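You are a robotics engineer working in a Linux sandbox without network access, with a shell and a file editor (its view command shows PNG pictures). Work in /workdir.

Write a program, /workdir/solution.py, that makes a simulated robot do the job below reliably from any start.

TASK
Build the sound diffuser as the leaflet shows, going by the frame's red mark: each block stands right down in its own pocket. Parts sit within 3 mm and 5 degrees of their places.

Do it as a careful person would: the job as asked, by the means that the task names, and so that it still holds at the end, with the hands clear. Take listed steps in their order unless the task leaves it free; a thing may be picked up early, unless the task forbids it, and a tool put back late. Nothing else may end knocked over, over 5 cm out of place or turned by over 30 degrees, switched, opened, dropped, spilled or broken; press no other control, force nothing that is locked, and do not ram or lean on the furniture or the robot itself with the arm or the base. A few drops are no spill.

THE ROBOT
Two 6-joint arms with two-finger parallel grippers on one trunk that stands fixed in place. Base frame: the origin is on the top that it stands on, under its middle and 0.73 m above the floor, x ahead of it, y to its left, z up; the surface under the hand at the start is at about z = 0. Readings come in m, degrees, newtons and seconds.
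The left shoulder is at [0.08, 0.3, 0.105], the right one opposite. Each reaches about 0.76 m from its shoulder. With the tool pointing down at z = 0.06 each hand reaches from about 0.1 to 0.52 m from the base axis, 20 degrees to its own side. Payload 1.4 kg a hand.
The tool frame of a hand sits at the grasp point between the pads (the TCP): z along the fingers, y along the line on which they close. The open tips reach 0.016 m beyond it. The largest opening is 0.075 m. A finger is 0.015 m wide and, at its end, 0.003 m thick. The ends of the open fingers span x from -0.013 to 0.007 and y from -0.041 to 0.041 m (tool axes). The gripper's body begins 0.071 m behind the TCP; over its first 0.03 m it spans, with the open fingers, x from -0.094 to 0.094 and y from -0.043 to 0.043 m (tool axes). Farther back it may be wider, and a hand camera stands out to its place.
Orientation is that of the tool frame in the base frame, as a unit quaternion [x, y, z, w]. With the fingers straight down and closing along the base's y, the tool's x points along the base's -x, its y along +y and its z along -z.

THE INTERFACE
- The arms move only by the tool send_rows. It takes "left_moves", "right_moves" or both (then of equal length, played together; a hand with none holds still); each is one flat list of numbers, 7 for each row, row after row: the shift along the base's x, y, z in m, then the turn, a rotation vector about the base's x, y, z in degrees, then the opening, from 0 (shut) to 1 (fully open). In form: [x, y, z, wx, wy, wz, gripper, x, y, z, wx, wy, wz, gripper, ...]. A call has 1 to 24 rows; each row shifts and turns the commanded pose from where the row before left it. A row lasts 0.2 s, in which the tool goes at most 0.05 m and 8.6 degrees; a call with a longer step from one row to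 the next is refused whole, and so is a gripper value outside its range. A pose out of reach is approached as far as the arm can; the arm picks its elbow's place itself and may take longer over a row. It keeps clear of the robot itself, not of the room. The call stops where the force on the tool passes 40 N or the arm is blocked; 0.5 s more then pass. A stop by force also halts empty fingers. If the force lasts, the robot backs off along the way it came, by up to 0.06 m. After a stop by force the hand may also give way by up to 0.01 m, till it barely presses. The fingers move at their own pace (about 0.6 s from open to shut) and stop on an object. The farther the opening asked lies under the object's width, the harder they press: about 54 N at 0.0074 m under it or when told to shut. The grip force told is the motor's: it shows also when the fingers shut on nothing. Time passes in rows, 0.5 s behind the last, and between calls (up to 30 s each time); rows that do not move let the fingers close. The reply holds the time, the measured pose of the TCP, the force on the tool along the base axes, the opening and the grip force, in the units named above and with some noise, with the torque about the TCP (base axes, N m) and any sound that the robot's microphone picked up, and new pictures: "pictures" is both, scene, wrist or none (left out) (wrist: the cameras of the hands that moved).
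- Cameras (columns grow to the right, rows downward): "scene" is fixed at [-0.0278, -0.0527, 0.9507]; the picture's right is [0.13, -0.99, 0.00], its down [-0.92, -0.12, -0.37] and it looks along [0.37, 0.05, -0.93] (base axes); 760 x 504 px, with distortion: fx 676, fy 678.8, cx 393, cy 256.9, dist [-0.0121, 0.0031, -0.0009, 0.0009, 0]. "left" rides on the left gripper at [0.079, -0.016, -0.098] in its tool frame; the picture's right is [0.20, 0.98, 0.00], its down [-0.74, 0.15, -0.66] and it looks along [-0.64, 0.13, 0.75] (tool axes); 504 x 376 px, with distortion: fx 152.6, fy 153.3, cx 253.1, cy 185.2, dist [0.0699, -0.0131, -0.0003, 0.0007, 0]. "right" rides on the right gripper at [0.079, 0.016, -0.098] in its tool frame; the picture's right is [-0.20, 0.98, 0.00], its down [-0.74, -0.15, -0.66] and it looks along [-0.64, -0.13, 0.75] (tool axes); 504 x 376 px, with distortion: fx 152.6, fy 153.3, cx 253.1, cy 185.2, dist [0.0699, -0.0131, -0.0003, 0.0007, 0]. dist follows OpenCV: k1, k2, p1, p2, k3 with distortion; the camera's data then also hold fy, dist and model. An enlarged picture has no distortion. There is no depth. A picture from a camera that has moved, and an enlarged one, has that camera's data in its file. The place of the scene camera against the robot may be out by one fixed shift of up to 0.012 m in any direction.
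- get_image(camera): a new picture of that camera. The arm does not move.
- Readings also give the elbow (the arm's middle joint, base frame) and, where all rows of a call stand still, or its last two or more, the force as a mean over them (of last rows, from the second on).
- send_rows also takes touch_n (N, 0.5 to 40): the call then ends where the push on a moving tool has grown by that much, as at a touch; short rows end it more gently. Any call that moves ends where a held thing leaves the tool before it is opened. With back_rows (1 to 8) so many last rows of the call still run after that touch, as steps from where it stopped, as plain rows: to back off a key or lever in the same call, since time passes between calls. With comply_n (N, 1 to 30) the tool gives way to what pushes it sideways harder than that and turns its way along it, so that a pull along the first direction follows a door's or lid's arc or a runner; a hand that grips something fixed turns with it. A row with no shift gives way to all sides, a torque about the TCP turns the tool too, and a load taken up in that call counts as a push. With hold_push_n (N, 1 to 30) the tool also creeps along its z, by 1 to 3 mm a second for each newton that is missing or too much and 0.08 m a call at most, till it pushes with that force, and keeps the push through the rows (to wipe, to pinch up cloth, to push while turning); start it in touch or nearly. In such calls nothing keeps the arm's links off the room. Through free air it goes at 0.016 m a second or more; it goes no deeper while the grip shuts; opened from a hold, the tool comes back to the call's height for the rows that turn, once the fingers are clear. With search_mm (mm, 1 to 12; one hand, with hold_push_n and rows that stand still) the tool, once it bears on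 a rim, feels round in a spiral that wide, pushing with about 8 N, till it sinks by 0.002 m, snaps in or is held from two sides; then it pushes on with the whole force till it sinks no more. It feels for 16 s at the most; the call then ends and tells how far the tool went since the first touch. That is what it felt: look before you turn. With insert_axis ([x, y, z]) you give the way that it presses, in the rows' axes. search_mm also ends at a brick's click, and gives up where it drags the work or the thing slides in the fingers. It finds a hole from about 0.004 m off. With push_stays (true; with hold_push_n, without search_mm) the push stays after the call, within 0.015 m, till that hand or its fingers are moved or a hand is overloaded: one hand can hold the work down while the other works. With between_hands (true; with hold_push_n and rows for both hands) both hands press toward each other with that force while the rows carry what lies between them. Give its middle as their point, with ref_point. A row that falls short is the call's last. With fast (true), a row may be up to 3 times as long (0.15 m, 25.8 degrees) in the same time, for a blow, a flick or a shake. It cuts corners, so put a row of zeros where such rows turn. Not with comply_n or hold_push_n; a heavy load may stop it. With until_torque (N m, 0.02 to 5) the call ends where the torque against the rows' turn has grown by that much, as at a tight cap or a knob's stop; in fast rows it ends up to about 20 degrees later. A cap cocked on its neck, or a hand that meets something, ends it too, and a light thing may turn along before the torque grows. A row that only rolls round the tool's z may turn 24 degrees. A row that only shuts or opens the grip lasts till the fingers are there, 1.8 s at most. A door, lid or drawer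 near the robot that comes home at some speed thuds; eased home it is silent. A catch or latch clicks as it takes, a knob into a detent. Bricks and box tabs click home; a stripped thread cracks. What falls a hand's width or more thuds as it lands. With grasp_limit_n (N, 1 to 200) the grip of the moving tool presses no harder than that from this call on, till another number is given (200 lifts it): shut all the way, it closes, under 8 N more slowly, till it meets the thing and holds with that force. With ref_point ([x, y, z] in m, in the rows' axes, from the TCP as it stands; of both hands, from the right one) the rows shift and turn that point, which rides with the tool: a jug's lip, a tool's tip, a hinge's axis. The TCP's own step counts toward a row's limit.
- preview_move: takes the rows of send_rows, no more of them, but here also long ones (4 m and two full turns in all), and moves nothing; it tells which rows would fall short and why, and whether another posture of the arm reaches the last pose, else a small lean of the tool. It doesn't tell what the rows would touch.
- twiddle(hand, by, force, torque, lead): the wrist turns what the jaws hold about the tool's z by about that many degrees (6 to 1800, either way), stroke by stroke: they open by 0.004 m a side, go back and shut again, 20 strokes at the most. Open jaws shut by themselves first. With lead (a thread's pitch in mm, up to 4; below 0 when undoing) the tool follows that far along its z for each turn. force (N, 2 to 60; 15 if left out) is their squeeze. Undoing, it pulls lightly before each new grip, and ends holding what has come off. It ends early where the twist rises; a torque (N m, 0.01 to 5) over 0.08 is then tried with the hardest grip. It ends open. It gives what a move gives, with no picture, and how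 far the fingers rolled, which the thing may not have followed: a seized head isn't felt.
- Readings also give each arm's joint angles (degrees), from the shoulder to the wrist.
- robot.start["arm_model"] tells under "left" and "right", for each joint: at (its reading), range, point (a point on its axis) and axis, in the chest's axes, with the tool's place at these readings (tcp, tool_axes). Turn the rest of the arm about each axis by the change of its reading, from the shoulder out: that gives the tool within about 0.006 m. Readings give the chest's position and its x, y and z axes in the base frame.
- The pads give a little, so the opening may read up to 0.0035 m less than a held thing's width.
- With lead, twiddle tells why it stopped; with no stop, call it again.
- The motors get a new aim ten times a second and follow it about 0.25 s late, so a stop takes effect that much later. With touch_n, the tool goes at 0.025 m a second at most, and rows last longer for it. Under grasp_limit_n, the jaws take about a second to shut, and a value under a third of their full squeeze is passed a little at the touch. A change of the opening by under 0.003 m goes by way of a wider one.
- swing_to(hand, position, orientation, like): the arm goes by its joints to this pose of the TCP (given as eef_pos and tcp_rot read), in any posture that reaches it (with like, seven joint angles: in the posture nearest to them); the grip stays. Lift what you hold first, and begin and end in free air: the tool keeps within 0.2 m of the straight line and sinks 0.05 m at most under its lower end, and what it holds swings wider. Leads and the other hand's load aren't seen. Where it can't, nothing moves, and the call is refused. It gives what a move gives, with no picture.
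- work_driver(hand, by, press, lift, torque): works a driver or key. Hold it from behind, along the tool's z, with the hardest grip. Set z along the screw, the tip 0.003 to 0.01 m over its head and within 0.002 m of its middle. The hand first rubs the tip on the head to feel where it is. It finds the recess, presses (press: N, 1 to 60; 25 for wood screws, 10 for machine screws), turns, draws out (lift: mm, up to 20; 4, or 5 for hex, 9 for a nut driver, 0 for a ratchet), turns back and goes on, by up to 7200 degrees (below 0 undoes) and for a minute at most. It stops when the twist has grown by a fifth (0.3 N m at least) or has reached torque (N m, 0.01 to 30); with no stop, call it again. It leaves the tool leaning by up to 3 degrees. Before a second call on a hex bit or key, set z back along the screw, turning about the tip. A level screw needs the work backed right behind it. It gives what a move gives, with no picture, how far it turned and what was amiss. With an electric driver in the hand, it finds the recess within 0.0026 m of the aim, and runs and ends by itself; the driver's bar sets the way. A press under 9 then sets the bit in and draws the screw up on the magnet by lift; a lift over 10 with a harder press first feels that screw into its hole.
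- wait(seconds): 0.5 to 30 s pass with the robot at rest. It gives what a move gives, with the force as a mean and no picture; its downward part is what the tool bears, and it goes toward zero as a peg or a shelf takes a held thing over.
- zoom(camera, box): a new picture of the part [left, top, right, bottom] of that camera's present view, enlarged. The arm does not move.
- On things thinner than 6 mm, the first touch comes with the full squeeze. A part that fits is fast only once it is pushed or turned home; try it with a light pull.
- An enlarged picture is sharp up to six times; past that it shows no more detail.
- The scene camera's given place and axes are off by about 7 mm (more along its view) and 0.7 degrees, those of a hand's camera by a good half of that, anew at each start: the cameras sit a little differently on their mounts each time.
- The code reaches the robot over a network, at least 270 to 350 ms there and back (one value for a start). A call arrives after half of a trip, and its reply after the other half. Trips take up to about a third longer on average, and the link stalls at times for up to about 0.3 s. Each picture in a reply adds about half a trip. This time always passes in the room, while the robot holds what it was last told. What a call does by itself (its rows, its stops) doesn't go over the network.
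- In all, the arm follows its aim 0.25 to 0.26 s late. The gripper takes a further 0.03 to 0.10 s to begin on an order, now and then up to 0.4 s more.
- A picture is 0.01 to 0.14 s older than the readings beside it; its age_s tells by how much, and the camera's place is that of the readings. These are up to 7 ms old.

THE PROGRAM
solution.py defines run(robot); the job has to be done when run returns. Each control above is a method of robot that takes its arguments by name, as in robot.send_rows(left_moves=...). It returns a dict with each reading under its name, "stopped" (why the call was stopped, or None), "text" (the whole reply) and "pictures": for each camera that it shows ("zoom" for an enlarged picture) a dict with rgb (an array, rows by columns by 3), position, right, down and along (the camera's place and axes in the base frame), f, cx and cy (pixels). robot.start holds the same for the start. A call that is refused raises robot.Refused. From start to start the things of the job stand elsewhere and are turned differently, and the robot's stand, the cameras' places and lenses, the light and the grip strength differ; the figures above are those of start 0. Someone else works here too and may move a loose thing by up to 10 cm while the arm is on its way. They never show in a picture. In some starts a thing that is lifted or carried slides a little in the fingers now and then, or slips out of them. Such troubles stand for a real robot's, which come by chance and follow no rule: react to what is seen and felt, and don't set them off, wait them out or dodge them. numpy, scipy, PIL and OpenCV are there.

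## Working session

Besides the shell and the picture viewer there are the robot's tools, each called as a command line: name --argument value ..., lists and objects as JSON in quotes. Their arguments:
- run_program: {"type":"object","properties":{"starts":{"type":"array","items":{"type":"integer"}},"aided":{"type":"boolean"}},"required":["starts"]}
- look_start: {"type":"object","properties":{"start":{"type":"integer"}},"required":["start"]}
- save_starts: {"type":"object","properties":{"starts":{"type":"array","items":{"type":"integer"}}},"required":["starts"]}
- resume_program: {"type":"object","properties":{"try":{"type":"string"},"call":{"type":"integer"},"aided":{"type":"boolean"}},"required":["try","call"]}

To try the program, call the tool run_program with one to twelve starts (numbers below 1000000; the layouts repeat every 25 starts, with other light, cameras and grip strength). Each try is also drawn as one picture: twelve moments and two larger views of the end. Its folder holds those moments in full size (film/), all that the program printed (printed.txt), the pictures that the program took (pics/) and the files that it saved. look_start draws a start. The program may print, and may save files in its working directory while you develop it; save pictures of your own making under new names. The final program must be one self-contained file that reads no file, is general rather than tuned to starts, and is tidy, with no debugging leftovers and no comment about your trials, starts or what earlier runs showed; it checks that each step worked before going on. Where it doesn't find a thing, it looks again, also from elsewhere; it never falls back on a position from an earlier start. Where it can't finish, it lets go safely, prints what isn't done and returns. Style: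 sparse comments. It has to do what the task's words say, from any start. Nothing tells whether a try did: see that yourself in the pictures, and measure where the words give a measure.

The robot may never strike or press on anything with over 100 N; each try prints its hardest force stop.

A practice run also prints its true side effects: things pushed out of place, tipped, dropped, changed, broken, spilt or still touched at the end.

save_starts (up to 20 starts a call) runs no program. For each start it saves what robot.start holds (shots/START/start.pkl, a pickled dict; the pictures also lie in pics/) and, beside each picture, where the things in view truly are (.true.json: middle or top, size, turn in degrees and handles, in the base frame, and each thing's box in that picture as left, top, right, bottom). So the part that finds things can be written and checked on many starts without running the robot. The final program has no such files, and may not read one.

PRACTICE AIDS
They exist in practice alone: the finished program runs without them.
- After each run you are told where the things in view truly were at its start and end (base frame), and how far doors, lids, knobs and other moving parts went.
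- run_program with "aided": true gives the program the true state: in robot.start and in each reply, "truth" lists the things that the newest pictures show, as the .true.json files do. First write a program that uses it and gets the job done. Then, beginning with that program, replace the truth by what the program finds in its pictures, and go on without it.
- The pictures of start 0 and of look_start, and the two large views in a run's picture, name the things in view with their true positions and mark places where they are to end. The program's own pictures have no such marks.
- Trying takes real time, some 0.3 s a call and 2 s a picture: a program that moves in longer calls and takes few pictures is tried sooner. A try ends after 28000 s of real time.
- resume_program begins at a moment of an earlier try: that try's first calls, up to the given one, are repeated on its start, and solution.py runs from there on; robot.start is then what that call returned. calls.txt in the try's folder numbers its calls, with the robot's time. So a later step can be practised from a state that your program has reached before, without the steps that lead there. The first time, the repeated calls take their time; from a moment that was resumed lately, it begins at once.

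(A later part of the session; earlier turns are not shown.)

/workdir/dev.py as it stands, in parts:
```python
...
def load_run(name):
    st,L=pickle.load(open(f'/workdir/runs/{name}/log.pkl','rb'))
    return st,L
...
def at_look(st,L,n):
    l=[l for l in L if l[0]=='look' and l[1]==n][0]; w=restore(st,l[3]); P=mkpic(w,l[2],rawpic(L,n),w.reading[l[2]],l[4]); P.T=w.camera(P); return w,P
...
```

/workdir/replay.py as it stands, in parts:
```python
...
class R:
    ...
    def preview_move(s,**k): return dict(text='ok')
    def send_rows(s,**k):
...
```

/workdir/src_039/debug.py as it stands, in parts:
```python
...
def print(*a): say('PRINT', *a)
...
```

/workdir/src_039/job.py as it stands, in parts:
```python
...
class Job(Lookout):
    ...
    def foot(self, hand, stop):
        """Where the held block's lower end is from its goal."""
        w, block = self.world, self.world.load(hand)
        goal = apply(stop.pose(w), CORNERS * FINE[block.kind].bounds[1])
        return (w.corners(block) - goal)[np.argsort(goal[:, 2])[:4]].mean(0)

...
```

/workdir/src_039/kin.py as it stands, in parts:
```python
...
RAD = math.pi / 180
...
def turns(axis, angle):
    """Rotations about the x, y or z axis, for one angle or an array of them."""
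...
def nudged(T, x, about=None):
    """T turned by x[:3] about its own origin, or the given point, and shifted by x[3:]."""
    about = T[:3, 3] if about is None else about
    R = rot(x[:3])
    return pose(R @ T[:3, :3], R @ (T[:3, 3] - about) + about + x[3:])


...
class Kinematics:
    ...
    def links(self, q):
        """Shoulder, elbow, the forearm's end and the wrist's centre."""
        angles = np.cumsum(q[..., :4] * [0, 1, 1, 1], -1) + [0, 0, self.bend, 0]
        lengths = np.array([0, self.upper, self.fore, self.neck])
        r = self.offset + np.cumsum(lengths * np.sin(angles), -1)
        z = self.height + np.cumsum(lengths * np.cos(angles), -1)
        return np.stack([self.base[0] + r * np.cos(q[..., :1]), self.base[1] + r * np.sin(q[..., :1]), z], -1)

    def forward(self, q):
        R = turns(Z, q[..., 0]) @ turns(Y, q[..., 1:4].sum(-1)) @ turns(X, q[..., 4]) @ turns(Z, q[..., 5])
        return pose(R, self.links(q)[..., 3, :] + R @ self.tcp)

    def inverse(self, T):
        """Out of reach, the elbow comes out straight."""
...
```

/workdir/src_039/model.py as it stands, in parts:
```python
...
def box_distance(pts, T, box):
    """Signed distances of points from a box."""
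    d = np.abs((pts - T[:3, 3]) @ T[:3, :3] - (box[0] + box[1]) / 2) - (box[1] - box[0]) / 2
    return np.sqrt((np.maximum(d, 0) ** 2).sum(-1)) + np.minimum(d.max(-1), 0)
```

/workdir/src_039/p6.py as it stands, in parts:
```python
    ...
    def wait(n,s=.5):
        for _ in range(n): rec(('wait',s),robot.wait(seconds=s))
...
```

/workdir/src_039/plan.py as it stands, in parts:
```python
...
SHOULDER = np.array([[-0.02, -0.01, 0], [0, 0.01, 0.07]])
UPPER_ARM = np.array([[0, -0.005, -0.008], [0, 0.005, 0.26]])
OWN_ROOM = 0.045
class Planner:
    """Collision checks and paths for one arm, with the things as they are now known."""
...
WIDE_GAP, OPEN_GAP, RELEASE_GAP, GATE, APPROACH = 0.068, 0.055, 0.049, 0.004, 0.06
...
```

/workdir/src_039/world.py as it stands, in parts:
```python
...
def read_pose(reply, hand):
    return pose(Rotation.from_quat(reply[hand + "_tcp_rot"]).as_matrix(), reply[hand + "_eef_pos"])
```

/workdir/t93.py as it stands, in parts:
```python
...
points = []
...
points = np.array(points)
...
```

```bash
cd /workdir && cat dev.py && cat src/debug.py && cat mkresume.py
```

```text
# dev: everything but the job
import pickle, json, time, glob, sys
for _f in ('kin','model','see','world','find','plan','move','job'): exec(compile(open(f'/workdir/src/{_f}.py').read(),_f,'exec'))
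np.set_printoptions(precision=3,suppress=True,linewidth=220)
KN={'short block':0,'medium block':1,'long block':2,'extra long block':3,'diffuser frame':4}
def bodies_of(things):
    return [(KN[t['name']],pose(turns(Z,(t['yaw']+90)*RAD),[*t['centre'][:2],0 if 'frame' in t['name'] else t['centre'][2]])) for t in things if t['name'] in KN]
def montage(ims,cols,path,scale=1.0):
    h=max(i.shape[0] for i in ims); w=max(i.shape[1] for i in ims)
    M=np.zeros(((len(ims)+cols-1)//cols*h,cols*w,3),np.uint8)
    for k,i in enumerate(ims): M[k//cols*h:k//cols*h+i.shape[0],k%cols*w:k%cols*w+i.shape[1]]=i
    if scale!=1: M=cv2.resize(M,None,fx=scale,fy=scale,interpolation=cv2.INTER_AREA)
    cv2.imwrite(path,M[...,::-1])
def draw(P,bodies,z=1,mask=True):
    im=cv2.resize(P.rgb,None,fx=z,fy=z,interpolation=cv2.INTER_CUBIC)
    if mask: cv2.drawContours(im,cv2.findContours(cv2.resize(P.usable.astype('u1'),None,fx=z,fy=z),cv2.RETR_LIST,cv2.CHAIN_APPROX_NONE)[0],-1,(255,0,255),1)
    sol=[(FINE[k].boxes,T) for k,T in bodies]
    for k,T in bodies:
        pts=apply(T,FINE[k].at); px,d=P.project(pts[P.unhidden(pts,sol)])
        for u in px[(d>.02)&(np.abs(px).max(1)<2000)]: cv2.circle(im,tuple(int(v) for v in ((u+.5)*z-.5)*16),10,(0,255,0) if k<5 else (0,0,255),-1,cv2.LINE_AA,4)
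    return im
def mkpic(w,h,p,reading,gap):
    return Picture(p,h,w.tint[h]) if h=='scene' else Picture(p,h,w.tint[h],reading,inv(w.mounted(h)),gap)
def load_run(name):
    st,L=pickle.load(open(f'/workdir/runs/{name}/log.pkl','rb'))
    return st,L
def restore(st,snap):
    w=World(st); w.x=snap['x'].copy(); w.P=snap['P'].astype(float); w.P=(w.P+w.P.T)/2; w.leaflets=snap['leaflets']; w.zones=snap['zones']; w.reading=dict(snap['reading']); w.sightings=dict(snap['sightings'])
    for t,(T,par,known,pocket) in zip([w.frame]+w.blocks,snap['things']):
        t.T,t.parent,t.known,t.pocket=T,w.frame if par=='frame' else par,known,pocket
    return w
def rawpic(L,n):
    p=dict([l for l in L if l[0]=='call' and l[1]==n][0][4]['pic']); p['rgb']=cv2.imdecode(p['rgb'],1); return p
def at_look(st,L,n):
    l=[l for l in L if l[0]=='look' and l[1]==n][0]; w=restore(st,l[3]); P=mkpic(w,l[2],rawpic(L,n),w.reading[l[2]],l[4]); P.T=w.camera(P); return w,P
def bodies(w): return [(t.kind,w.pose(t)) for t in w.things()]
def truth0(st,L):
    tr={}
    for t in st.get('truth') or []: tr[(t['name'],*np.round(t['centre'],2))]=t
    for l in L:
        if l[0]=='pick': break
        if l[0]=='call':
            for t in l[4].get('truth') or []: tr[(t['name'],*np.round(t['centre'],2))]=t
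    return bodies_of(tr.values())
def job_at(name,k=-1,tag='detour'):
    st,L=load_run(name); l=[l for l in L if l[0]==tag][k]; w=restore(st,l[3])
    j=Job.__new__(Job); j.world=w; j.eyes=[]
    d=[l for l in L if l[0]=='detour']
    if d: j.spots,j.bare=d[0][4],d[0][5]
    class A:
        world=w
        def allows(s,h,c): return Planner(w,h,OPEN_GAP).own_room(np.array(c)).min()>0
        def q(s,h): return w.kin[h].inverse(w.reading[h])
    j.arms=A(); return j,w,st,L
def top(w,extra=(),c=(.35,.0),s=900,n=700):
    im=np.full((n,n,3),255,np.uint8)
    def P(p): return np.c_[n/2-(p[:,1]-c[1])*s,n/2-(p[:,0]-c[0])*s].astype(np.int32)
    cols=[(220,200,120),(0,140,140),(230,110,20),(90,50,20),(60,60,60)]
    for T,b in [(T,LEAFLET) for T in w.leaflets]:
        q=apply(T,(b[0]+b[1])/2+CORNERS*(b[1]-b[0])/2); cv2.polylines(im,[cv2.convexHull(P(q[q[:,2]>-.01]))],1,(150,150,255),1)
    for t in w.things():
        b=FINE[t.kind].bounds; cv2.fillConvexPoly(im,cv2.convexHull(P(apply(w.pose(t),(b[0]+b[1])/2+CORNERS*(b[1]-b[0])/2))),cols[t.kind])
    for h in HANDS: cv2.circle(im,tuple(P(w.foot(h)[None])[0].tolist()),int(.036*s),(0,0,0),1)
    for pts in extra:
        for u,z in zip(P(pts),pts[:,2]): cv2.circle(im,tuple(u.tolist()),1,(255,int(np.clip(z*1500,0,255)),255) if z>.04 else (255,0,0),-1)
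    return im
def yaw_of(T):
    return math.atan2(T[1, 0], T[0, 0])


def wrap(a, period=2 * math.pi):
    return (a + period / 2) % period - period / 2




# ---- dev only
def yaw_of(T):
    return math.atan2(T[1, 0], T[0, 0])


def wrap(a, period=2 * math.pi):
    return (a + period / 2) % period - period / 2


import pickle as _pk, time as _tm, traceback as _tb, copy as _cp
_LOG = []; _TXT = []; _run = run; _print = print
def print(*a): say('PRINT', *a)
def say(*a): _TXT.append(' '.join(str(x) for x in a))
def _r(v, k=1000, n=1): return np.round(np.asarray(v) * k, n).tolist()
def _wrap(cls, name, after=None, before=None):
    f = getattr(cls, name)
    def g(self, *a, **k):
        if before: before(self, *a, **k)
        try: r = f(self, *a, **k)
        except Trouble as e:
            if not getattr(e, 'said', 0): say('!! Trouble in', name, e); e.said = 1
            raise
        if after: after(self, r, *a, **k)
        return r
    setattr(cls, name, g)
class _Spy:
    def __init__(s, r): s.r = r; s.start = r.start; s.Refused = r.Refused; s.n = 0; s.truth = None; s.time = 0
    def __getattr__(s, name):
        def f(**k):
            r = getattr(s.r, name)(**k); s.n += 1; s.time = r.get('time', s.time)
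            if r.get('truth'): s.truth = r['truth']
            d = {a: b for a, b in r.items() if a != 'pictures'}
            for c, p in (r.get('pictures') or {}).items():
                d['pic'] = dict(p, rgb=cv2.imencode('.jpg', np.ascontiguousarray(p['rgb']), [cv2.IMWRITE_JPEG_QUALITY, 97, cv2.IMWRITE_JPEG_SAMPLING_FACTOR, cv2.IMWRITE_JPEG_SAMPLING_FACTOR_444])[1])
            _LOG.append(('call', s.n, name, k, d))
            return r
        return f
def _name(w, t): return 'frame' if t is w.frame else 'fingers' if t.kind == FINGERS else f'b{w.blocks.index(t)}'
def _snap(w): return dict(x=w.x.copy(), P=w.P.astype('f4'), things=[(t.T, 'frame' if t.parent is w.frame else t.parent, t.known, t.pocket) for t in [w.frame] + w.blocks], leaflets=list(w.leaflets), zones=list(w.zones), reading=dict(w.reading), sightings=dict(w.sightings))
_S = {}
def _b_sight(w, pic, t, *a, **k): _S['trials'] = []; _S['rel'] = inv(w.camera(pic)) @ w.pose(t)
def _a_sight(w, r, pic, t, *a, **k):
    C = w.camera(pic); T = w.pose(t); B = C @ _S['rel']
    if r is False or t.parent in HANDS or t is w.frame or (r and (t.score < .6 or apart(T, B)[0] > .0025)): say('      see', _name(w, t), r, *_S['trials'], _r(T[:3, 3] - B[:3, 3]), _r(rotvec(T[:3, :3] @ B[:3, :3].T), 1 / RAD))
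_wrap(World, 'sight', _a_sight, _b_sight)
def _foot(w):
    for b in w.blocks:
        if b.known and b.parent in HANDS and w.frame.known:
            T = inv(w.pose(w.frame)) @ w.pose(b); p = apply(T, [0, 0, -np.sign(T[2, 2]) * LENGTHS[b.kind] / 2])
            if np.abs(p[:2]).max() < .1: return f'foot {_r([wrap(p[0] - PITCH / 2, PITCH), wrap(p[1] - PITCH / 2, PITCH), p[2] - FLOOR], n=2)} tilt {_r(T[:2, 2], 1 / RAD)} yaw {wrap(yaw_of(T), math.pi / 2) / RAD:.1f}'
    return ''
def _a_send(a, r, hand, poses, **k):
    kin = a.world.kin[hand]; qa = kin.inverse(poses[-1])
    _LOG.append(('send', a.robot.n, hand, qa, a.q(hand), r))
    say(f'  #{a.robot.n} t{a.robot.time:.0f}', hand[0], len(poses), k or '', 'TOUCH' if r and 'changed by as much' in r else (r or '')[:110], 'tcp', _r(a.world.tool(hand)[:3, 3], n=0), 'miss', _r(a.world.reading[hand][:3, 3] - poses[-1][:3, 3]), 'F', a.reply[hand + '_ft_force'], 'gap', a.gap(hand), _foot(a.world))
_wrap(Arms, 'send', _a_send)
def _a_look(a, r, hand, pts):
    _LOG.append(('look', a.robot.n, hand, _snap(a.world), a.gap(hand))); say(f'  #{a.robot.n} look', hand[0], 'f', round(r.f), 'drift', _r(a.world.reading[hand][:3, 3] - read_pose(a.reply, hand)[:3, 3]))
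_wrap(Arms, 'look', _a_look)
def _b_pick(j, hand, s, *a):
    _LOG.append(('pick', j.arms.robot.n, hand, _snap(j.world)))
    say('PICK', hand, _name(j.world, s.anchor), _r(s.pose(j.world)[:3, 3], n=0), 'lean', round(math.degrees(math.atan2(s.hold[0, 2], -s.hold[2, 2]))), 'q', _r(s.q, 1 / RAD, 0), 'cost', round(s.cost, 1), f'cpu {_tm.process_time():.0f}')
_wrap(Job, 'pick', None, _b_pick)
def _a_slide(j, r, hand, s, e):
    say('SLID', s.anchor.known, _r(j.world.pose(s.anchor)[:3, 3], n=0))
_wrap(Job, 'slide', _a_slide, lambda j, hand, s, e: (_b_pick(j, hand, s), say('SLIDE to', _r(e.pose(j.world)[:3, 3], n=0))))
_wrap(Job, 'place', None, lambda j, hand, s, *a: say('PLACE', s.pocket or _r(s.pose(j.world)[:3, 3], n=0), 'q', _r(s.q, 1 / RAD, 0), 'cost', round(s.cost, 1)))
_wrap(Job, 'sight_load', lambda j, r, hand, *a: say('    =>', _foot(j.world), 'held', _r(j.world.local(j.world.load(hand))[:3, 3])))
def _a_seated(w, r, b, pocket):
    T = inv(w.pose(w.frame) @ pocket_pose(*pocket)) @ w.pose(b)
    if np.linalg.norm(T[:2, 3]) < .02: say('SEATED', _name(w, b), r, _r(T[:3, 3]), _r(T[:2, 2], 1 / RAD))
_wrap(World, 'stands_in', _a_seated)
def _a_trial(w, r, *a): _S['trials'].append(f'{r[0]:.2f}/{r[1]:.2f}')
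_wrap(World, 'trial', _a_trial)
class _Late(Exception): pass
_T0 = _tm.time(); _LIMIT = 1800
def _b_step(j):
    if _tm.time() - _T0 > _LIMIT: raise _Late()
_wrap(Job, 'step', None, _b_step)
def _b_detour(j, blocks):
    _LOG.append(('detour', j.arms.robot.n, None, _snap(j.world), j.spots, j.bare)); say('DETOUR', [(_name(j.world, b), _r(j.world.pose(b)[:3, 3], n=0)) for b in blocks])
_wrap(Job, 'detour', lambda j, r, *a: say('   detour', r and _name(j.world, r[1].anchor)), _b_detour)
_wrap(Lookout, 'search', None, lambda j, pics, near=None, *a: say('SEARCH', near))
_wrap(Lookout, 'find_frame', None, lambda j, *a: say('FIND FRAME', a))
_wrap(World, 'forget', None, lambda w, t: say('FORGET', _name(w, t), _r(w.pose(t)[:3, 3], n=0)))
_wrap(Lookout, 'find_blocks', lambda j, r, *a, **k: say('FOUND', sum(b.known for b in j.world.blocks), 'faint', _r(r, n=0), 'leaflets', [_r(T[:2, 3], n=0) for T in j.world.leaflets]))
_wrap(Lookout, 'travel')
_wrap(Lookout, 'survey', lambda j, r: _LOG.append(('bare', j.arms.robot.n, None, None, j.spots, j.bare)))
_wrap(Lookout, 'view', None, lambda j, h, t, *a: say('VIEW', h, _r(t, n=0)))
_init = Lookout.__init__
def _i(s, r): _init(s, r); _S['job'] = s
Lookout.__init__ = _i
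def run(robot):
    spy = _Spy(robot); t = _tm.time()
    try: _run(spy)
    except Exception: say(_tb.format_exc()); _print(_tb.format_exc()[-200:])
    w = _S['job'].world
    _LOG.append(('end', spy.n, None, _snap(w)))
    _print('seated', sum(bool(b.pocket) for b in w.blocks), 'calls', spy.n, 'sim', spy.time, 'real', round(_tm.time() - t), 'cpu', round(_tm.process_time()), 'troubles', [l[6:60] for l in _TXT if l.startswith('PRINT') and 'sixteen' not in l][:5])
    open('log.txt', 'w').write('\n'.join(_TXT) + '\n')
    _pk.dump((robot.start, _LOG), open('log.pkl', 'wb'))
# dev: python3 mkresume.py RUN CALL [steps] -> solution.py that goes on from the logged state at that look
exec(open('dev.py').read())
import base64, zlib, subprocess
name,n=sys.argv[1],int(sys.argv[2]); steps=int(sys.argv[3]) if len(sys.argv)>3 else 90
st,L=load_run(name)
l=[l for l in L if l[0] in('look','pick','detour') and l[1]==n][0]
d=[l for l in L if l[0] in('detour','bare')][0]
blob=base64.b64encode(zlib.compress(pickle.dumps(({k:v for k,v in st.items() if k!='truth'},l[3],d[4],d[5])))).decode()
subprocess.run('./build.sh')
open('solution.py','a').write(f'''

import base64, zlib
_ST, _SNAP, _SPOTS, _BARE = _pk.loads(zlib.decompress(base64.b64decode("{blob}")))
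STEPS = {steps}
def _run(robot):
    robot.start = _ST
    j = Job(robot); w = j.world; s = _SNAP
    w.x = s['x'].copy(); w.P = s['P'].astype(float); w.P = (w.P + w.P.T) / 2 + 1e-12 * np.eye(len(w.x)); w.leaflets = s['leaflets']; w.zones = s['zones']; w.sightings = dict(s['sightings'])
    for t, (T, par, known, pocket) in zip([w.frame] + w.blocks, s['things']):
        t.T, t.parent, t.known, t.pocket = T, w.frame if par == 'frame' else par, known, pocket
    j.spots, j.bare = _SPOTS, _BARE
    j.arms.note(robot.wait(seconds=0.5))
    for h in HANDS: j.arms.grip[h] = SQUEEZE if w.load(h) else min(OPENING, j.arms.gap(h))
    j.raise_hands = lambda: None
    j.work()
''')
```

```bash
cd /workdir && cat > t100.py <<'EOF'
exec(open('dev.py').read())
st,log = load_run('039_start63019')
for e in log:
    if e[0]=='call' and 205<=e[1]<=216:
        kw = {k:(np.array(v).reshape(-1,7) if k.endswith('moves') else v) for k,v in e[3].items()}
        print('----', e[1], e[2])
        for k,v in kw.items():
            if k.endswith('moves'): print(k, len(v), v[:1], v.sum(0))
            else: print(k, v)
        r = e[4]
        if isinstance(r, dict):
            t = r.get('text','')
            print('\n'.join(l for l in t.split('\n') if not l.startswith('right_') and not l.startswith('chest'))[:1500])
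EOF
python3 t100.py
```

```text
---- 205 preview_move
left_moves 17 [[ -0.004  -0.03   -0.045   2.115  10.771 -11.855   0.653]] [ -0.125  -0.113  -0.216  37.496  65.727 -92.764  11.107]
every row is in reach
---- 206 send_rows
left_moves 2 [[0.    0.    0.    0.    0.    0.    0.733]] [0.    0.    0.    0.    0.    0.    1.467]
time: 363.4
left_eef_pos: [0.2957, 0.3613, 0.2723]
left_tcp_rot: [-0.125, 0.958, 0.029, 0.256]
left_ft_force: [-0.2, -0.2, 0.1]
left_mean force: [-0.04, -0.18, -0.69]
left_ft_torque: [0.0, -0.01, 0.06]
left_finger_gap: 0.0551
left_gripper_force: 0.0
left_joint angles: [-14.9, -14.4, 0.0, 83.9, 80.8, 89.6, 0.1]
left_elbow: [0.016, 0.288, 0.361]
left joints allow a turn about the tool's z of: [130.0, -130.0]
---- 207 send_rows
right_moves 16 [[ 0.    -0.     0.03   0.001 -0.     0.     0.653]] [ -0.136  -0.339   0.149  -1.81   -9.495 -19.009  10.453]
time: 367.4
left_eef_pos: [0.2957, 0.3613, 0.2724]
left_tcp_rot: [-0.125, 0.958, 0.029, 0.256]
left_ft_force: [0.1, 0.7, -0.2]
left_ft_torque: [-0.02, -0.02, 0.05]
left_finger_gap: 0.0551
left_gripper_force: 0.0
left_joint angles: [-14.9, -14.4, 0.0, 83.9, 80.8, 89.6, 0.1]
left_elbow: [0.016, 0.288, 0.361]
right joints allow a turn about the tool's z of: [130.0, -130.0]
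---- 208 send_rows
left_moves 19 [[-0.    -0.012 -0.019  0.683  4.356 -4.692  0.733]] [ -0.14   -0.071  -0.188  37.51   65.579 -92.861  13.933]
time: 372.1
left_eef_pos: [0.1572, 0.2893, 0.0853]
left_tcp_rot: [0.625, 0.687, 0.214, -0.304]
left_ft_force: [0.0, -0.4, 0.3]
left_ft_torque: [0.03, -0.02, 0.03]
left_finger_gap: 0.0551
left_gripper_force: 0.0
left_joint angles: [51.3, 3.1, 0.0, 133.5, 84.0, 107.6, -26.6]
left_elbow: [0.0811, 0.273, 0.369]
left joints allow a turn about the tool's z of: [0.0, -10.0]
---- 209 zoom
camera left
box [128, 94, 366, 271]
2.18 times; it has an f, cx and cy of its own
---- 210 send_rows
left_moves 1 [[-0.002  0.002  0.002  0.954  0.438 -0.834  0.733]] [-0.002  0.002  0.002  0.954  0.438 -0.834  0.733]
time: 373.9
left_eef_pos: [0.1572, 0.2893, 0.0853]
left_tcp_rot: [0.625, 0.687, 0.214, -0.304]
left_ft_force: [0.6, 0.2, 0.5]
left_ft_torque: [-0.02, -0.02, -0.03]
left_finger_gap: 0.0551
left_gripper_force: 0.1
left_joint angles: [51.3, 3.1, 0.0, 133.5, 84.0, 107.6, -26.6]
left_elbow: [0.0811, 0.273, 0.369]
left joints allow a turn about the tool's z of: [0.0, -10.0]
---- 211 zoom
camera left
box [192, 138, 303, 221]
4.58 times; it has an f, cx and cy of its own
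---- 212 send_rows
left_moves 2 [[-0.001  0.001 -0.009  0.446  0.151 -0.308  0.733]] [-0.002  0.002 -0.018  0.892  0.302 -0.617  1.467]
touch_n 12
time: 375.5
left_eef_pos: [0.1556, 0.2913, 0.0835]
left_tcp_rot: [0.626, 0.683, 0.217, -0.308]
left_ft_force: [-0.2, 0.9, 1.7]
left_ft_torque: [0.0, 0.06, -0.04]
left_finger_gap: 0.0551
left_gripper_force: 0.1
left_joint angles: [51.8, 3.3, 0.0, 134.4, 83.5, 107.8, -26.5]
left_elbow: [0.0819, 0.272, 0.3691]
left hand out of reach, approached as far as the arm can: row 1 (row 1: the arm would meet the robot's body; short by 0.006 m and 0.0 degrees)
left joints allow a turn about the tool's z of: [0.0, -10.0]
---- 213 send_rows
left_moves 2 [[0.    0.    0.    0.    0.    0.    0.733]] [0.    0.    0.    0.    0.    0.    1.467]
time: 376.7
left_eef_pos: [0.1556, 0.2912, 0.083]
left_tcp_rot: [0.626, 0.683, 0.218, -0.307]
left_ft_force: [-0.1, 0.0, 0.0]
left_mean force: [0.18, 0.26, 0.35]
left_ft_torque: [0.01, 0.03, 0.0]
left_finger_gap: 0.0551
left_gripper_force: 0.0
left_joint angles: [51.8, 3.4, 0.0, 134.4, 83.4, 107.8, -26.5]
left_elbow: [0.0819, 0.272, 0.3691]
left joints allow a turn about the tool's z of: [0.0, -10.0]
---- 214 send_rows
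left_moves 2 [[ 0.     0.     0.01  -3.946 -3.067  0.086  0.733]] [ 0.     0.     0.01  -3.946 -3.067  0.086  1.467]
time: 377.8
left_eef_pos: [0.1556, 0.2912, 0.083]
left_tcp_rot: [0.626, 0.683, 0.218, -0.307]
left_ft_force: [1.1, 0.6, -0.2]
left_ft_torque: [0.03, 0.03, 0.02]
left_finger_gap: 0.0551
left_gripper_force: 0.1
left_joint angles: [51.8, 3.4, 0.0, 134.4, 83.4, 107.8, -26.5]
left_elbow: [0.0819, 0.272, 0.3691]
left hand out of reach, approached as far as the arm can: row 1 (row 1: the arm would meet the robot's body; short by 0.01 m and 5.0 degrees)
left joints allow a turn about the tool's z of: [0.0, -10.0]
---- 215 send_rows
left_moves 24 [[ 0.     0.     0.01  -3.946 -3.067  0.086  0.733]] [  0.141  -0.177   0.141 -87.74  -48.386  81.859  17.6  ]
time: 378.9
left_eef_pos: [0.1556, 0.2912, 0.083]
left_tcp_rot: [0.626, 0.683, 0.218, -0.307]
left_ft_force: [0.0, -0.7, 0.2]
left_ft_torque: [-0.02, 0.03, 0.0]
left_finger_gap: 0.0551
left_gripper_force: 0.0
left_joint angles: [51.8, 3.4, 0.0, 134.4, 83.4, 107.8, -26.5]
left_elbow: [0.0819, 0.272, 0.3691]
left hand out of reach, approached as far as the arm can: row 1 (row 1: the arm would meet the robot's body; short by 0.01 m and 5.0 degrees)
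left joints allow a turn about the tool's z of: [0.0, -10.0]
---- 216 send_rows
left_moves 24 [[ 0.     0.     0.01  -3.946 -3.067  0.086  0.733]] [  0.058  -0.204   0.171 -90.541 -11.978  63.694  17.6  ]
time: 380.1
left_eef_pos: [0.1556, 0.2912, 0.083]
left_tcp_rot: [0.626, 0.683, 0.218, -0.307]
left_ft_force: [-0.7, 0.0, 0.5]
left_ft_torque: [-0.01, 0.01, -0.01]
left_finger_gap: 0.0551
left_gripper_force: 0.0
left_joint angles: [51.8, 3.4, 0.0, 134.4, 83.4, 107.8, -26.5]
left_elbow: [0.0819, 0.272, 0.3691]
left hand out of reach, approached as far as the arm can: row 1 (row 1: the arm would meet the robot's body; short by 0.01 m and 5.0 degrees)
left joints allow a turn about the tool's z of: [0.0, -10.0]
```

```bash
cd /workdir && cat > t100.py <<'EOF'
exec(open('dev.py').read())
st,L = load_run('039_start63019')
w,P=at_look(st,L,211)
pl=Planner(w,'left',OPEN_GAP)
def parts(qs):
    self=pl
    tools, swing = self.kin.forward(qs), turns(Z, qs[:, 0])
    pts = self.points[:, :3] @ tools[:, :3, :3].transpose(0, 2, 1) + tools[:, None, :3, 3]
    low = box_distance((pts - self.world.foot(self.hand)) @ swing, np.eye(4), SHOULDER)- self.points[:, 3]
    high = box_distance((pts - self.kin.links(qs)[:, :1]) @ (swing @ turns(Y, qs[:, 1])), np.eye(4), UPPER_ARM)- self.points[:, 3]
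    return low.min(1)-OWN_ROOM, high.min(1)-OWN_ROOM, self.points[low.argmin(1)], self.points[high.argmin(1)]
last=None
for e in L:
    if e[0]=='call' and 200<=e[1]<=215:
        if e[2] in('send_rows','preview_move') and 'left_moves' in e[3]:
            rows=np.array(e[3]['left_moves']).reshape(-1,7)
            T=last.copy(); Ts=[T]
            for r in rows:
                T=nudged(T,np.r_[r[3:6]*RAD,r[:3]]); Ts.append(T)
            qs=np.array([pl.kin.inverse(T) for T in Ts])
            lo,hi,pl_,ph=parts(qs)
            print('---',e[1],e[2],[l for l in e[4]['text'].split('\n') if 'reach' in l or 'short' in l])
            for k in range(len(qs)):
                if k<4 or k>len(qs)-11: print(k,Ts[k][:3,3]*1000,(qs[k]/RAD).round(1),round(lo[k]*1000,1),round(hi[k]*1000,1),pl_[k],ph[k])
    if e[0]=='call' and 'left_eef_pos' in e[4]: last=read_pose(e[4],'left')
EOF
python3 t100.py; grep -n "hand_points" -A28 src/model.py | head -80
```

```text
--- 205 preview_move ['every row is in reach']
0 [296.5 361.5 272.7] [ 15.  -14.4  83.8  80.7   0.5  -0. ] 214.2 81.6 [ 0.089 -0.018 -0.109  0.018] [ 0.089 -0.018 -0.109  0.018]
1 [292.943 331.066 227.651] [  5.4 -11.8  91.   81.1  -2.1   3.8] 193.0 68.4 [ 0.089 -0.018 -0.109  0.018] [ 0.089 -0.018 -0.109  0.018]
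2 [278.609 303.747 187.281] [-4.1 -9.3 98.2 81.6 -4.7  7.6] 173.3 54.3 [ 0.089 -0.018 -0.109  0.018] [ 0.089 -0.018 -0.109  0.018]
3 [255.98  283.114 152.733] [-13.6  -6.8 105.4  82.   -7.4  11.3] 147.0 40.2 [ 0.007 -0.031  0.016  0.   ] [ 0.089 -0.018 -0.109  0.018]
8 [154.431 293.148  82.894] [-51.7   3.  135.   83.3 -17.9  26.6] 9.4 -2.8 [ 0.007 -0.031  0.016  0.   ] [ 0.007 -0.044 -0.034  0.   ]
9 [154.349 292.974  72.903] [-51.8   4.5 136.1  80.6 -17.9  26.5] 8.6 -2.4 [ 0.007 -0.032  0.01   0.   ] [ 0.007 -0.044 -0.034  0.   ]
10 [154.268 292.799  62.913] [-51.8   6.1 137.2  77.9 -17.9  26.5] 8.4 -1.6 [ 0.007 -0.032  0.01   0.   ] [ 0.007 -0.044 -0.034  0.   ]
11 [154.187 292.624  52.924] [-51.9   7.9 138.2  75.2 -17.8  26.4] 8.3 0.2 [ 0.007 -0.032  0.01   0.   ] [ 0.007 -0.044 -0.034  0.   ]
12 [155.721 288.579  53.233] [-52.3   8.6 137.2  75.6 -17.6  26.2] 10.2 3.3 [ 0.007 -0.031  0.016  0.   ] [ 0.007 -0.044 -0.034  0.   ]
13 [158.791 280.49   53.853] [-53.   10.2 135.1  76.2 -17.1  25.6] 14.4 5.7 [ 0.007 -0.031  0.016  0.   ] [ 0.089 -0.018 -0.109  0.018]
14 [161.86  272.403  54.478] [-53.6  11.7 133.1  76.9 -16.7  25.1] 19.5 7.9 [ 0.007 -0.031  0.016  0.   ] [ 0.089 -0.018 -0.109  0.018]
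15 [164.93  264.318  55.107] [-54.2  13.1 131.   77.6 -16.3  24.7] 25.3 10.5 [ 0.007 -0.031  0.016  0.   ] [ 0.089 -0.018 -0.109  0.018]
16 [167.999 256.234  55.74 ] [-54.7  14.6 128.9  78.4 -15.9  24.3] 31.6 13.3 [ 0.007 -0.031  0.016  0.   ] [ 0.089 -0.018 -0.109  0.018]
17 [171.069 248.152  56.376] [-55.3  16.1 126.7  79.2 -15.5  23.9] 38.3 16.3 [ 0.007 -0.031  0.016  0.   ] [ 0.089 -0.018 -0.109  0.018]
--- 206 send_rows []
0 [296.5 361.5 272.7] [ 15.  -14.4  83.8  80.7   0.5  -0. ] 214.2 81.6 [ 0.089 -0.018 -0.109  0.018] [ 0.089 -0.018 -0.109  0.018]
1 [296.5 361.5 272.7] [ 15.  -14.4  83.8  80.7   0.5  -0. ] 214.2 81.6 [ 0.089 -0.018 -0.109  0.018] [ 0.089 -0.018 -0.109  0.018]
2 [296.5 361.5 272.7] [ 15.  -14.4  83.8  80.7   0.5  -0. ] 214.2 81.6 [ 0.089 -0.018 -0.109  0.018] [ 0.089 -0.018 -0.109  0.018]
--- 208 send_rows []
0 [295.7 361.3 272.4] [ 15.  -14.6  84.1  80.7   0.5  -0. ] 213.6 81.4 [ 0.089 -0.018 -0.109  0.018] [ 0.089 -0.018 -0.109  0.018]
1 [295.692 349.012 253.828] [ 11.1 -13.5  86.9  80.8  -0.5   1.5] 204.9 76.1 [ 0.089 -0.018 -0.109  0.018] [ 0.089 -0.018 -0.109  0.018]
2 [293.798 336.814 235.883] [  7.3 -12.5  89.8  81.   -1.6   3. ] 196.5 70.8 [ 0.089 -0.018 -0.109  0.018] [ 0.089 -0.018 -0.109  0.018]
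3 [290.094 324.992 218.656] [  3.5 -11.5  92.7  81.2  -2.6   4.5] 188.3 65.3 [ 0.089 -0.018 -0.109  0.018] [ 0.089 -0.018 -0.109  0.018]
10 [227.556 271.462 124.223] [-23.4  -4.3 112.8  82.5 -10.1  15.2] 106.2 27.0 [ 0.007 -0.031  0.016  0.   ] [ 0.089 -0.018 -0.109  0.018]
11 [216.127 269.624 115.095] [-27.2  -3.2 115.7  82.7 -11.1  16.8] 90.7 22.6 [ 0.007 -0.031  0.016  0.   ] [ 0.089 -0.018 -0.109  0.018]
12 [204.843 269.351 107.154] [-31.1  -2.2 118.5  82.9 -12.2  18.3] 75.5 18.7 [ 0.007 -0.031  0.016  0.   ] [ 0.089 -0.018 -0.109  0.018]
13 [193.952 270.582 100.409] [-34.9  -1.2 121.4  83.1 -13.2  19.8] 60.9 15.3 [ 0.007 -0.031  0.016  0.   ] [ 0.089 -0.018 -0.109  0.018]
14 [183.688 273.217  94.866] [-38.8  -0.1 124.3  83.2 -14.3  21.3] 46.9 12.6 [ 0.007 -0.031  0.016  0.   ] [ 0.089 -0.018 -0.109  0.018]
15 [174.265 277.125  90.52 ] [-42.6   0.9 127.2  83.4 -15.3  22.9] 34.1 10.5 [ 0.007 -0.031  0.016  0.   ] [ 0.089 -0.018 -0.109  0.018]
16 [165.869 282.145  87.36 ] [-46.4   1.9 130.   83.6 -16.4  24.4] 22.9 9.1 [ 0.007 -0.031  0.016  0.   ] [ 0.089 -0.018 -0.109  0.018]
17 [158.662 288.091  85.368] [-50.3   2.9 132.9  83.8 -17.5  25.9] 14.1 3.1 [ 0.007 -0.031  0.016  0.   ] [ 0.007 -0.041 -0.026  0.   ]
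18 [156.141 290.683  84.894] [-51.8   3.4 134.1  83.9 -17.9  26.5] 11.6 -0.5 [ 0.007 -0.031  0.016  0.   ] [ 0.007 -0.041 -0.026  0.   ]
19 [156.141 290.683  84.894] [-51.8   3.4 134.1  83.9 -17.9  26.5] 11.6 -0.5 [ 0.007 -0.031  0.016  0.   ] [ 0.007 -0.041 -0.026  0.   ]
--- 210 send_rows []
0 [157.2 289.3  85.3] [-51.4   3.1 133.6  83.9 -17.7  26.7] 12.7 1.0 [ 0.007 -0.031  0.016  0.   ] [ 0.007 -0.041 -0.026  0.   ]
1 [155.496 291.549  86.983] [-52.    3.1 134.1  84.4 -18.   26.6] 11.4 -1.4 [ 0.007 -0.031  0.016  0.   ] [ 0.007 -0.041 -0.026  0.   ]
--- 212 send_rows ["left hand out of reach, approached as far as the arm can: row 1 (row 1: the arm would meet the robot's body; short by 0.006 m and 0.0 degrees)"]
0 [157.2 289.3  85.3] [-51.4   3.1 133.6  83.9 -17.7  26.7] 12.7 1.0 [ 0.007 -0.031  0.016  0.   ] [ 0.007 -0.041 -0.026  0.   ]
1 [156.354 290.163  76.471] [-51.7   4.5 134.9  81.6 -17.8  26.5] 10.8 0.3 [ 0.007 -0.031  0.016  0.   ] [ 0.007 -0.041 -0.026  0.   ]
2 [155.509 291.027  67.643] [-52.    6.  136.2  79.3 -17.9  26.4] 9.8 -0.1 [ 0.007 -0.032  0.01   0.   ] [ 0.007 -0.044 -0.034  0.   ]
--- 213 send_rows []
0 [155.6 291.3  83.5] [-51.7   3.4 134.4  83.5 -17.8  26.6] 10.7 -1.1 [ 0.007 -0.031  0.016  0.   ] [ 0.007 -0.041 -0.026  0.   ]
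1 [155.6 291.3  83.5] [-51.7   3.4 134.4  83.5 -17.8  26.6] 10.7 -1.1 [ 0.007 -0.031  0.016  0.   ] [ 0.007 -0.041 -0.026  0.   ]
2 [155.6 291.3  83.5] [-51.7   3.4 134.4  83.5 -17.8  26.6] 10.7 -1.1 [ 0.007 -0.031  0.016  0.   ] [ 0.007 -0.041 -0.026  0.   ]
--- 214 send_rows ["left hand out of reach, approached as far as the arm can: row 1 (row 1: the arm would meet the robot's body; short by 0.01 m and 5.0 degrees)"]
0 [155.6 291.2  83. ] [-51.8   3.4 134.5  83.3 -17.9  26.5] 10.6 -1.1 [ 0.007 -0.031  0.016  0.   ] [ 0.007 -0.041 -0.026  0.   ]
1 [155.715 291.341  93.174] [-51.7  -2.7 133.9  85.  -17.9  26.5] 12.8 -2.1 [ 0.007 -0.031  0.016  0.   ] [ 0.007 -0.041 -0.026  0.   ]
2 [155.715 291.341  93.174] [-51.7  -2.7 133.9  85.  -17.9  26.5] 12.8 -2.1 [ 0.007 -0.031  0.016  0.   ] [ 0.007 -0.041 -0.026  0.   ]
--- 215 send_rows ["left hand out of reach, approached as far as the arm can: row 1 (row 1: the arm would meet the robot's body; short by 0.01 m and 5.0 degrees)"]
0 [155.6 291.2  83. ] [-51.8   3.4 134.5  83.3 -17.9  26.5] 10.6 -1.1 [ 0.007 -0.031  0.016  0.   ] [ 0.007 -0.041 -0.026  0.   ]
1 [155.715 291.341  93.174] [-51.7  -2.7 133.9  85.  -17.9  26.5] 12.8 -2.1 [ 0.007 -0.031  0.016  0.   ] [ 0.007 -0.041 -0.026  0.   ]
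2 [155.715 291.341  93.174] [-51.7  -2.7 133.9  85.  -17.9  26.5] 12.8 -2.1 [ 0.007 -0.031  0.016  0.   ] [ 0.007 -0.041 -0.026  0.   ]
3 [161.345 279.832  90.397] [-51.3  -3.5 132.1  83.1 -17.5  22.9] 19.1 3.6 [ 0.007 -0.031  0.016  0.   ] [ 0.089 -0.018 -0.109  0.018]
15 [259.246 122.743 151.523] [-47.1 -12.2 110.1  60.3 -13.8 -19.9] 151.9 99.9 [ 0.089 -0.018 -0.109  0.018] [ 0.089 -0.018 -0.109  0.018]
16 [268.062 110.859 166.387] [-46.7 -12.9 108.3  58.4 -13.5 -23.5] 168.0 117.1 [ 0.089 -0.018 -0.109  0.018] [ 0.089 -0.018 -0.109  0.018]
17 [276.546  99.673 182.855] [-46.3 -13.6 106.4  56.5 -13.2 -27.1] 185.4 134.9 [ 0.089 -0.018 -0.109  0.018] [ 0.089 -0.018 -0.109  0.018]
18 [284.583  89.3   200.894] [-46.  -14.4 104.6  54.6 -12.9 -30.6] 203.8 152.9 [ 0.089 -0.018 -0.109  0.018] [ 0.089 -0.018 -0.109  0.018]
19 [292.053  79.851 220.453] [-45.6 -15.1 102.8  52.7 -12.5 -34.2] 223.2 170.9 [ 0.089 -0.018 -0.109  0.018] [ 0.089 -0.018 -0.109  0.018]
20 [298.837  71.432 241.465] [-45.3 -15.8 100.9  50.9 -12.2 -37.8] 243.1 188.9 [ 0.089 -0.018 -0.109  0.018] [ 0.089 -0.018 -0.109  0.018]
21 [302.919  66.441 256.239] [-45.  -16.3  99.7  49.6 -12.  -40.2] 256.7 200.7 [ 0.089 -0.018 -0.109  0.018] [ 0.089 -0.018 -0.109  0.018]
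22 [302.017  82.34  244.61 ] [-42.6 -16.4 100.3  53.2 -11.7 -44.8] 254.6 198.4 [ 0.089 -0.018 -0.109  0.018] [ 0.089 -0.018 -0.109  0.018]
23 [299.972  98.16  233.88 ] [-40.1 -16.4 100.9  56.8 -11.4 -49.3] 253.3 196.9 [ 0.089 -0.018 -0.109  0.018] [ 0.089 -0.018 -0.109  0.018]
24 [296.836 113.792 224.048] [-37.6 -16.5 101.5  60.4 -11.  -53.9] 244.1 191.2 [ 0.007  0.053 -0.056  0.   ] [ 0.007  0.053 -0.07   0.   ]
130:def hand_points(hand, gap):
131-    """Points on the hand's skin, each with a radius."""
132-    pts = []
133-    for z in (0.016, 0.01, 0.004, -0.003, -0.01, -0.018, -0.026, -0.034, -0.042, -0.049, -0.056, -0.07):
134-        front, thick = (np.interp(-z, -FINGER[:, 0], FINGER[:, k]) for k in (1, 2))
135-        for x in np.linspace(front, FINGER_BACK, 2 if z > -0.02 else 3 if z > -0.05 else 6):
136-            pts += [(x, s * (gap / 2 + y), z, 0) for s in (1, -1) for y in (0, thick + 0.001)]
137-    pts += [(x, y, -0.083, 0.012) for x in (-0.086, -0.058, -0.031, -0.004) for y in (-0.033, 0, 0.033)]
138-    pts += [(-0.05, 0, -0.105, 0.042), (-0.044, 0, -0.145, 0.034)]
139-    y = -0.018 if hand == "left" else 0.018
140-    pts += [(0.089, y, -0.109, 0.018)] + [(0.089 - t, y * (1 - 7 * t), -0.109 - 0.13 * t, 0.008) for t in (0.03, 0.06)]
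141-    return np.array(pts)
142-
143-
144-def block_points(kind):
145-    half = np.array([SIDE, SIDE, LENGTHS[kind]]) / 2
146-    return np.r_[COARSE[kind].at, CORNERS * half]
147-
148-
149-def box_distance(pts, T, box):
150-    """Signed distances of points from a box."""
151-    d = np.abs((pts - T[:3, 3]) @ T[:3, :3] - (box[0] + box[1]) / 2) - (box[1] - box[0]) / 2
152-    return np.sqrt((np.maximum(d, 0) ** 2).sum(-1)) + np.minimum(d.max(-1), 0)
```

```bash
cd /workdir && cat > t101.py <<'EOF'
exec(open('dev.py').read())
st,L = load_run('039_start63019')
rows=[e for e in L if e[0]=='call' and e[1]==205][0][3]['left_moves']
open('solution.py','w').write(f'''
import numpy as np
ROWS=np.array({rows}).reshape(-1,7)
def run(robot):
    def pv(g):
        r=ROWS.copy(); r[:,6]=g
        print(g, robot.preview_move(left_moves=[float(v) for v in r.ravel()])["text"][:230])
    print("gap", robot.wait(seconds=0.5)["left_finger_gap"])
    for g in (0.653,0.733,0.85,1.0): pv(g)
    for real in (0.733,1.0,0.0):
        print("gap", robot.send_rows(left_moves=[0,0,0,0,0,0,real]*2)["left_finger_gap"])
        for g in (0.0,0.653,0.733,1.0): pv(g)
''')
EOF
python3 t101.py
```

```text
(no output)
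```

resume_program --try "039_start63019" --call 204

```text
start 63019: the program ran to its end; ended at 372 s after 20 calls; force stops 0; side effects: none; picture: runs/040_start63019/film.png
truly, at the start (base frame, m): diffuser frame middle [0.359, 0.042, 0.016], turned -85.0 degrees; short block middle [0.146, -0.175, 0.015], turned -73.0 degrees; short block middle [0.171, 0.132, 0.015], turned -130.0 degrees; short block middle [0.475, 0.286, 0.015], turned -94.0 degrees; short block middle [0.383, 0.193, 0.015], turned -95.0 degrees; medium block middle [0.381, -0.184, 0.028], turned -80.0 degrees; medium block middle [0.288, -0.148, 0.028], turned -106.0 degrees; medium block middle [0.152, 0.305, 0.028], turned 8.0 degrees; medium block middle [0.241, -0.25, 0.028], turned -94.0 degrees; long block middle [0.461, -0.144, 0.04], turned -106.0 degrees; long block middle [0.311, 0.198, 0.04], turned -73.0 degrees; long block middle [0.282, 0.303, 0.04], turned -79.0 degrees; long block middle [0.313, -0.299, 0.04], turned -126.0 degrees; extra long block middle [0.472, -0.26, 0.053], turned -55.0 degrees; extra long block middle [0.093, -0.101, 0.053], turned -86.0 degrees; extra long block middle [0.458, 0.195, 0.053], turned -91.0 degrees
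truly, at the end (base frame, m): diffuser frame middle [0.359, 0.042, 0.016], turned -85.0 degrees; short block middle [0.292, 0.012, 0.033], turned -85.0 degrees; short block middle [0.389, -0.026, 0.033], turned -175.0 degrees; short block middle [0.33, 0.11, 0.033], turned -85.0 degrees; short block middle [0.427, 0.072, 0.033], turned -85.0 degrees; medium block middle [0.435, -0.021, 0.046], turned -85.0 degrees; medium block middle [0.283, 0.105, 0.046], turned -85.0 degrees; medium block middle [0.152, 0.305, 0.028], turned 8.0 degrees; medium block middle [0.338, 0.017, 0.046], turned -85.0 degrees; long block middle [0.461, -0.144, 0.04], turned -106.0 degrees; long block middle [0.311, 0.198, 0.04], turned -73.0 degrees; long block middle [0.282, 0.303, 0.04], turned -79.0 degrees; long block middle [0.313, -0.299, 0.04], turned -126.0 degrees; extra long block middle [0.472, -0.26, 0.053], turned -55.0 degrees; extra long block middle [0.093, -0.101, 0.053], turned -86.0 degrees; extra long block middle [0.458, 0.195, 0.053], turned -91.0 degrees
gap 0.0491
0.653 every row is in reach
0.733 every row is in reach
0.85 every row is in reach
1.0 every row is in reach
gap 0.0551
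0.0 left hand would fall short: row 8, 9, 10, 11 (row 8: the arm would meet the robot's body; short by 0.004 m and 0.0 degrees; another posture of the arm reaches the last pose)
0.653 left hand would fall short: row 8, 9, 10, 11 (row 8: the arm would meet the robot's body; short by 0.004 m and 0.0 degrees; another posture of the arm reaches the last pose)
0.733 left hand would fall short: row 8, 9, 10, 11 (row 8: the arm would meet the robot's body; short by 0.004 m and 0.0 degrees; another posture of the arm reaches the last pose)
1.0 left hand would fall short: row 8, 9, 10, 11 (row 8: the arm would meet the robot's body; short by 0.004 m and 0.0 degrees; another posture of the arm reaches the last pose)
gap 0.0751
0.0 left hand would fall short: row 7, 8, 9, 10, 11, 12 (row 7: the arm would meet the robot's body; short by 0.008 m and 6.0 degrees; another posture of the arm reaches the last pose)
0.653 left hand would fall short: row 7, 8, 9, 10, 11, 12 (row 7: the arm would meet the robot's body; short by 0.008 m and 6.0 degrees; another posture of the arm reaches the last pose)
0.733 left hand would fall short: row 7, 8, 9, 10, 11, 12 (row 7: the arm would meet the robot's body; short by 0.008 m and 6.0 degrees; another posture of the arm reaches the last pose)
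1.0 left hand would fall short: row 7, 8, 9, 10, 11, 12 (row 7: the arm would meet the robot's body; short by 0.008 m and 6.0 degrees; another posture of the arm reaches the last pose)
gap 0.0
0.0 every row is in reach
0.653 every row is in reach
0.733 every row is in reach
1.0 every row is in reach
```

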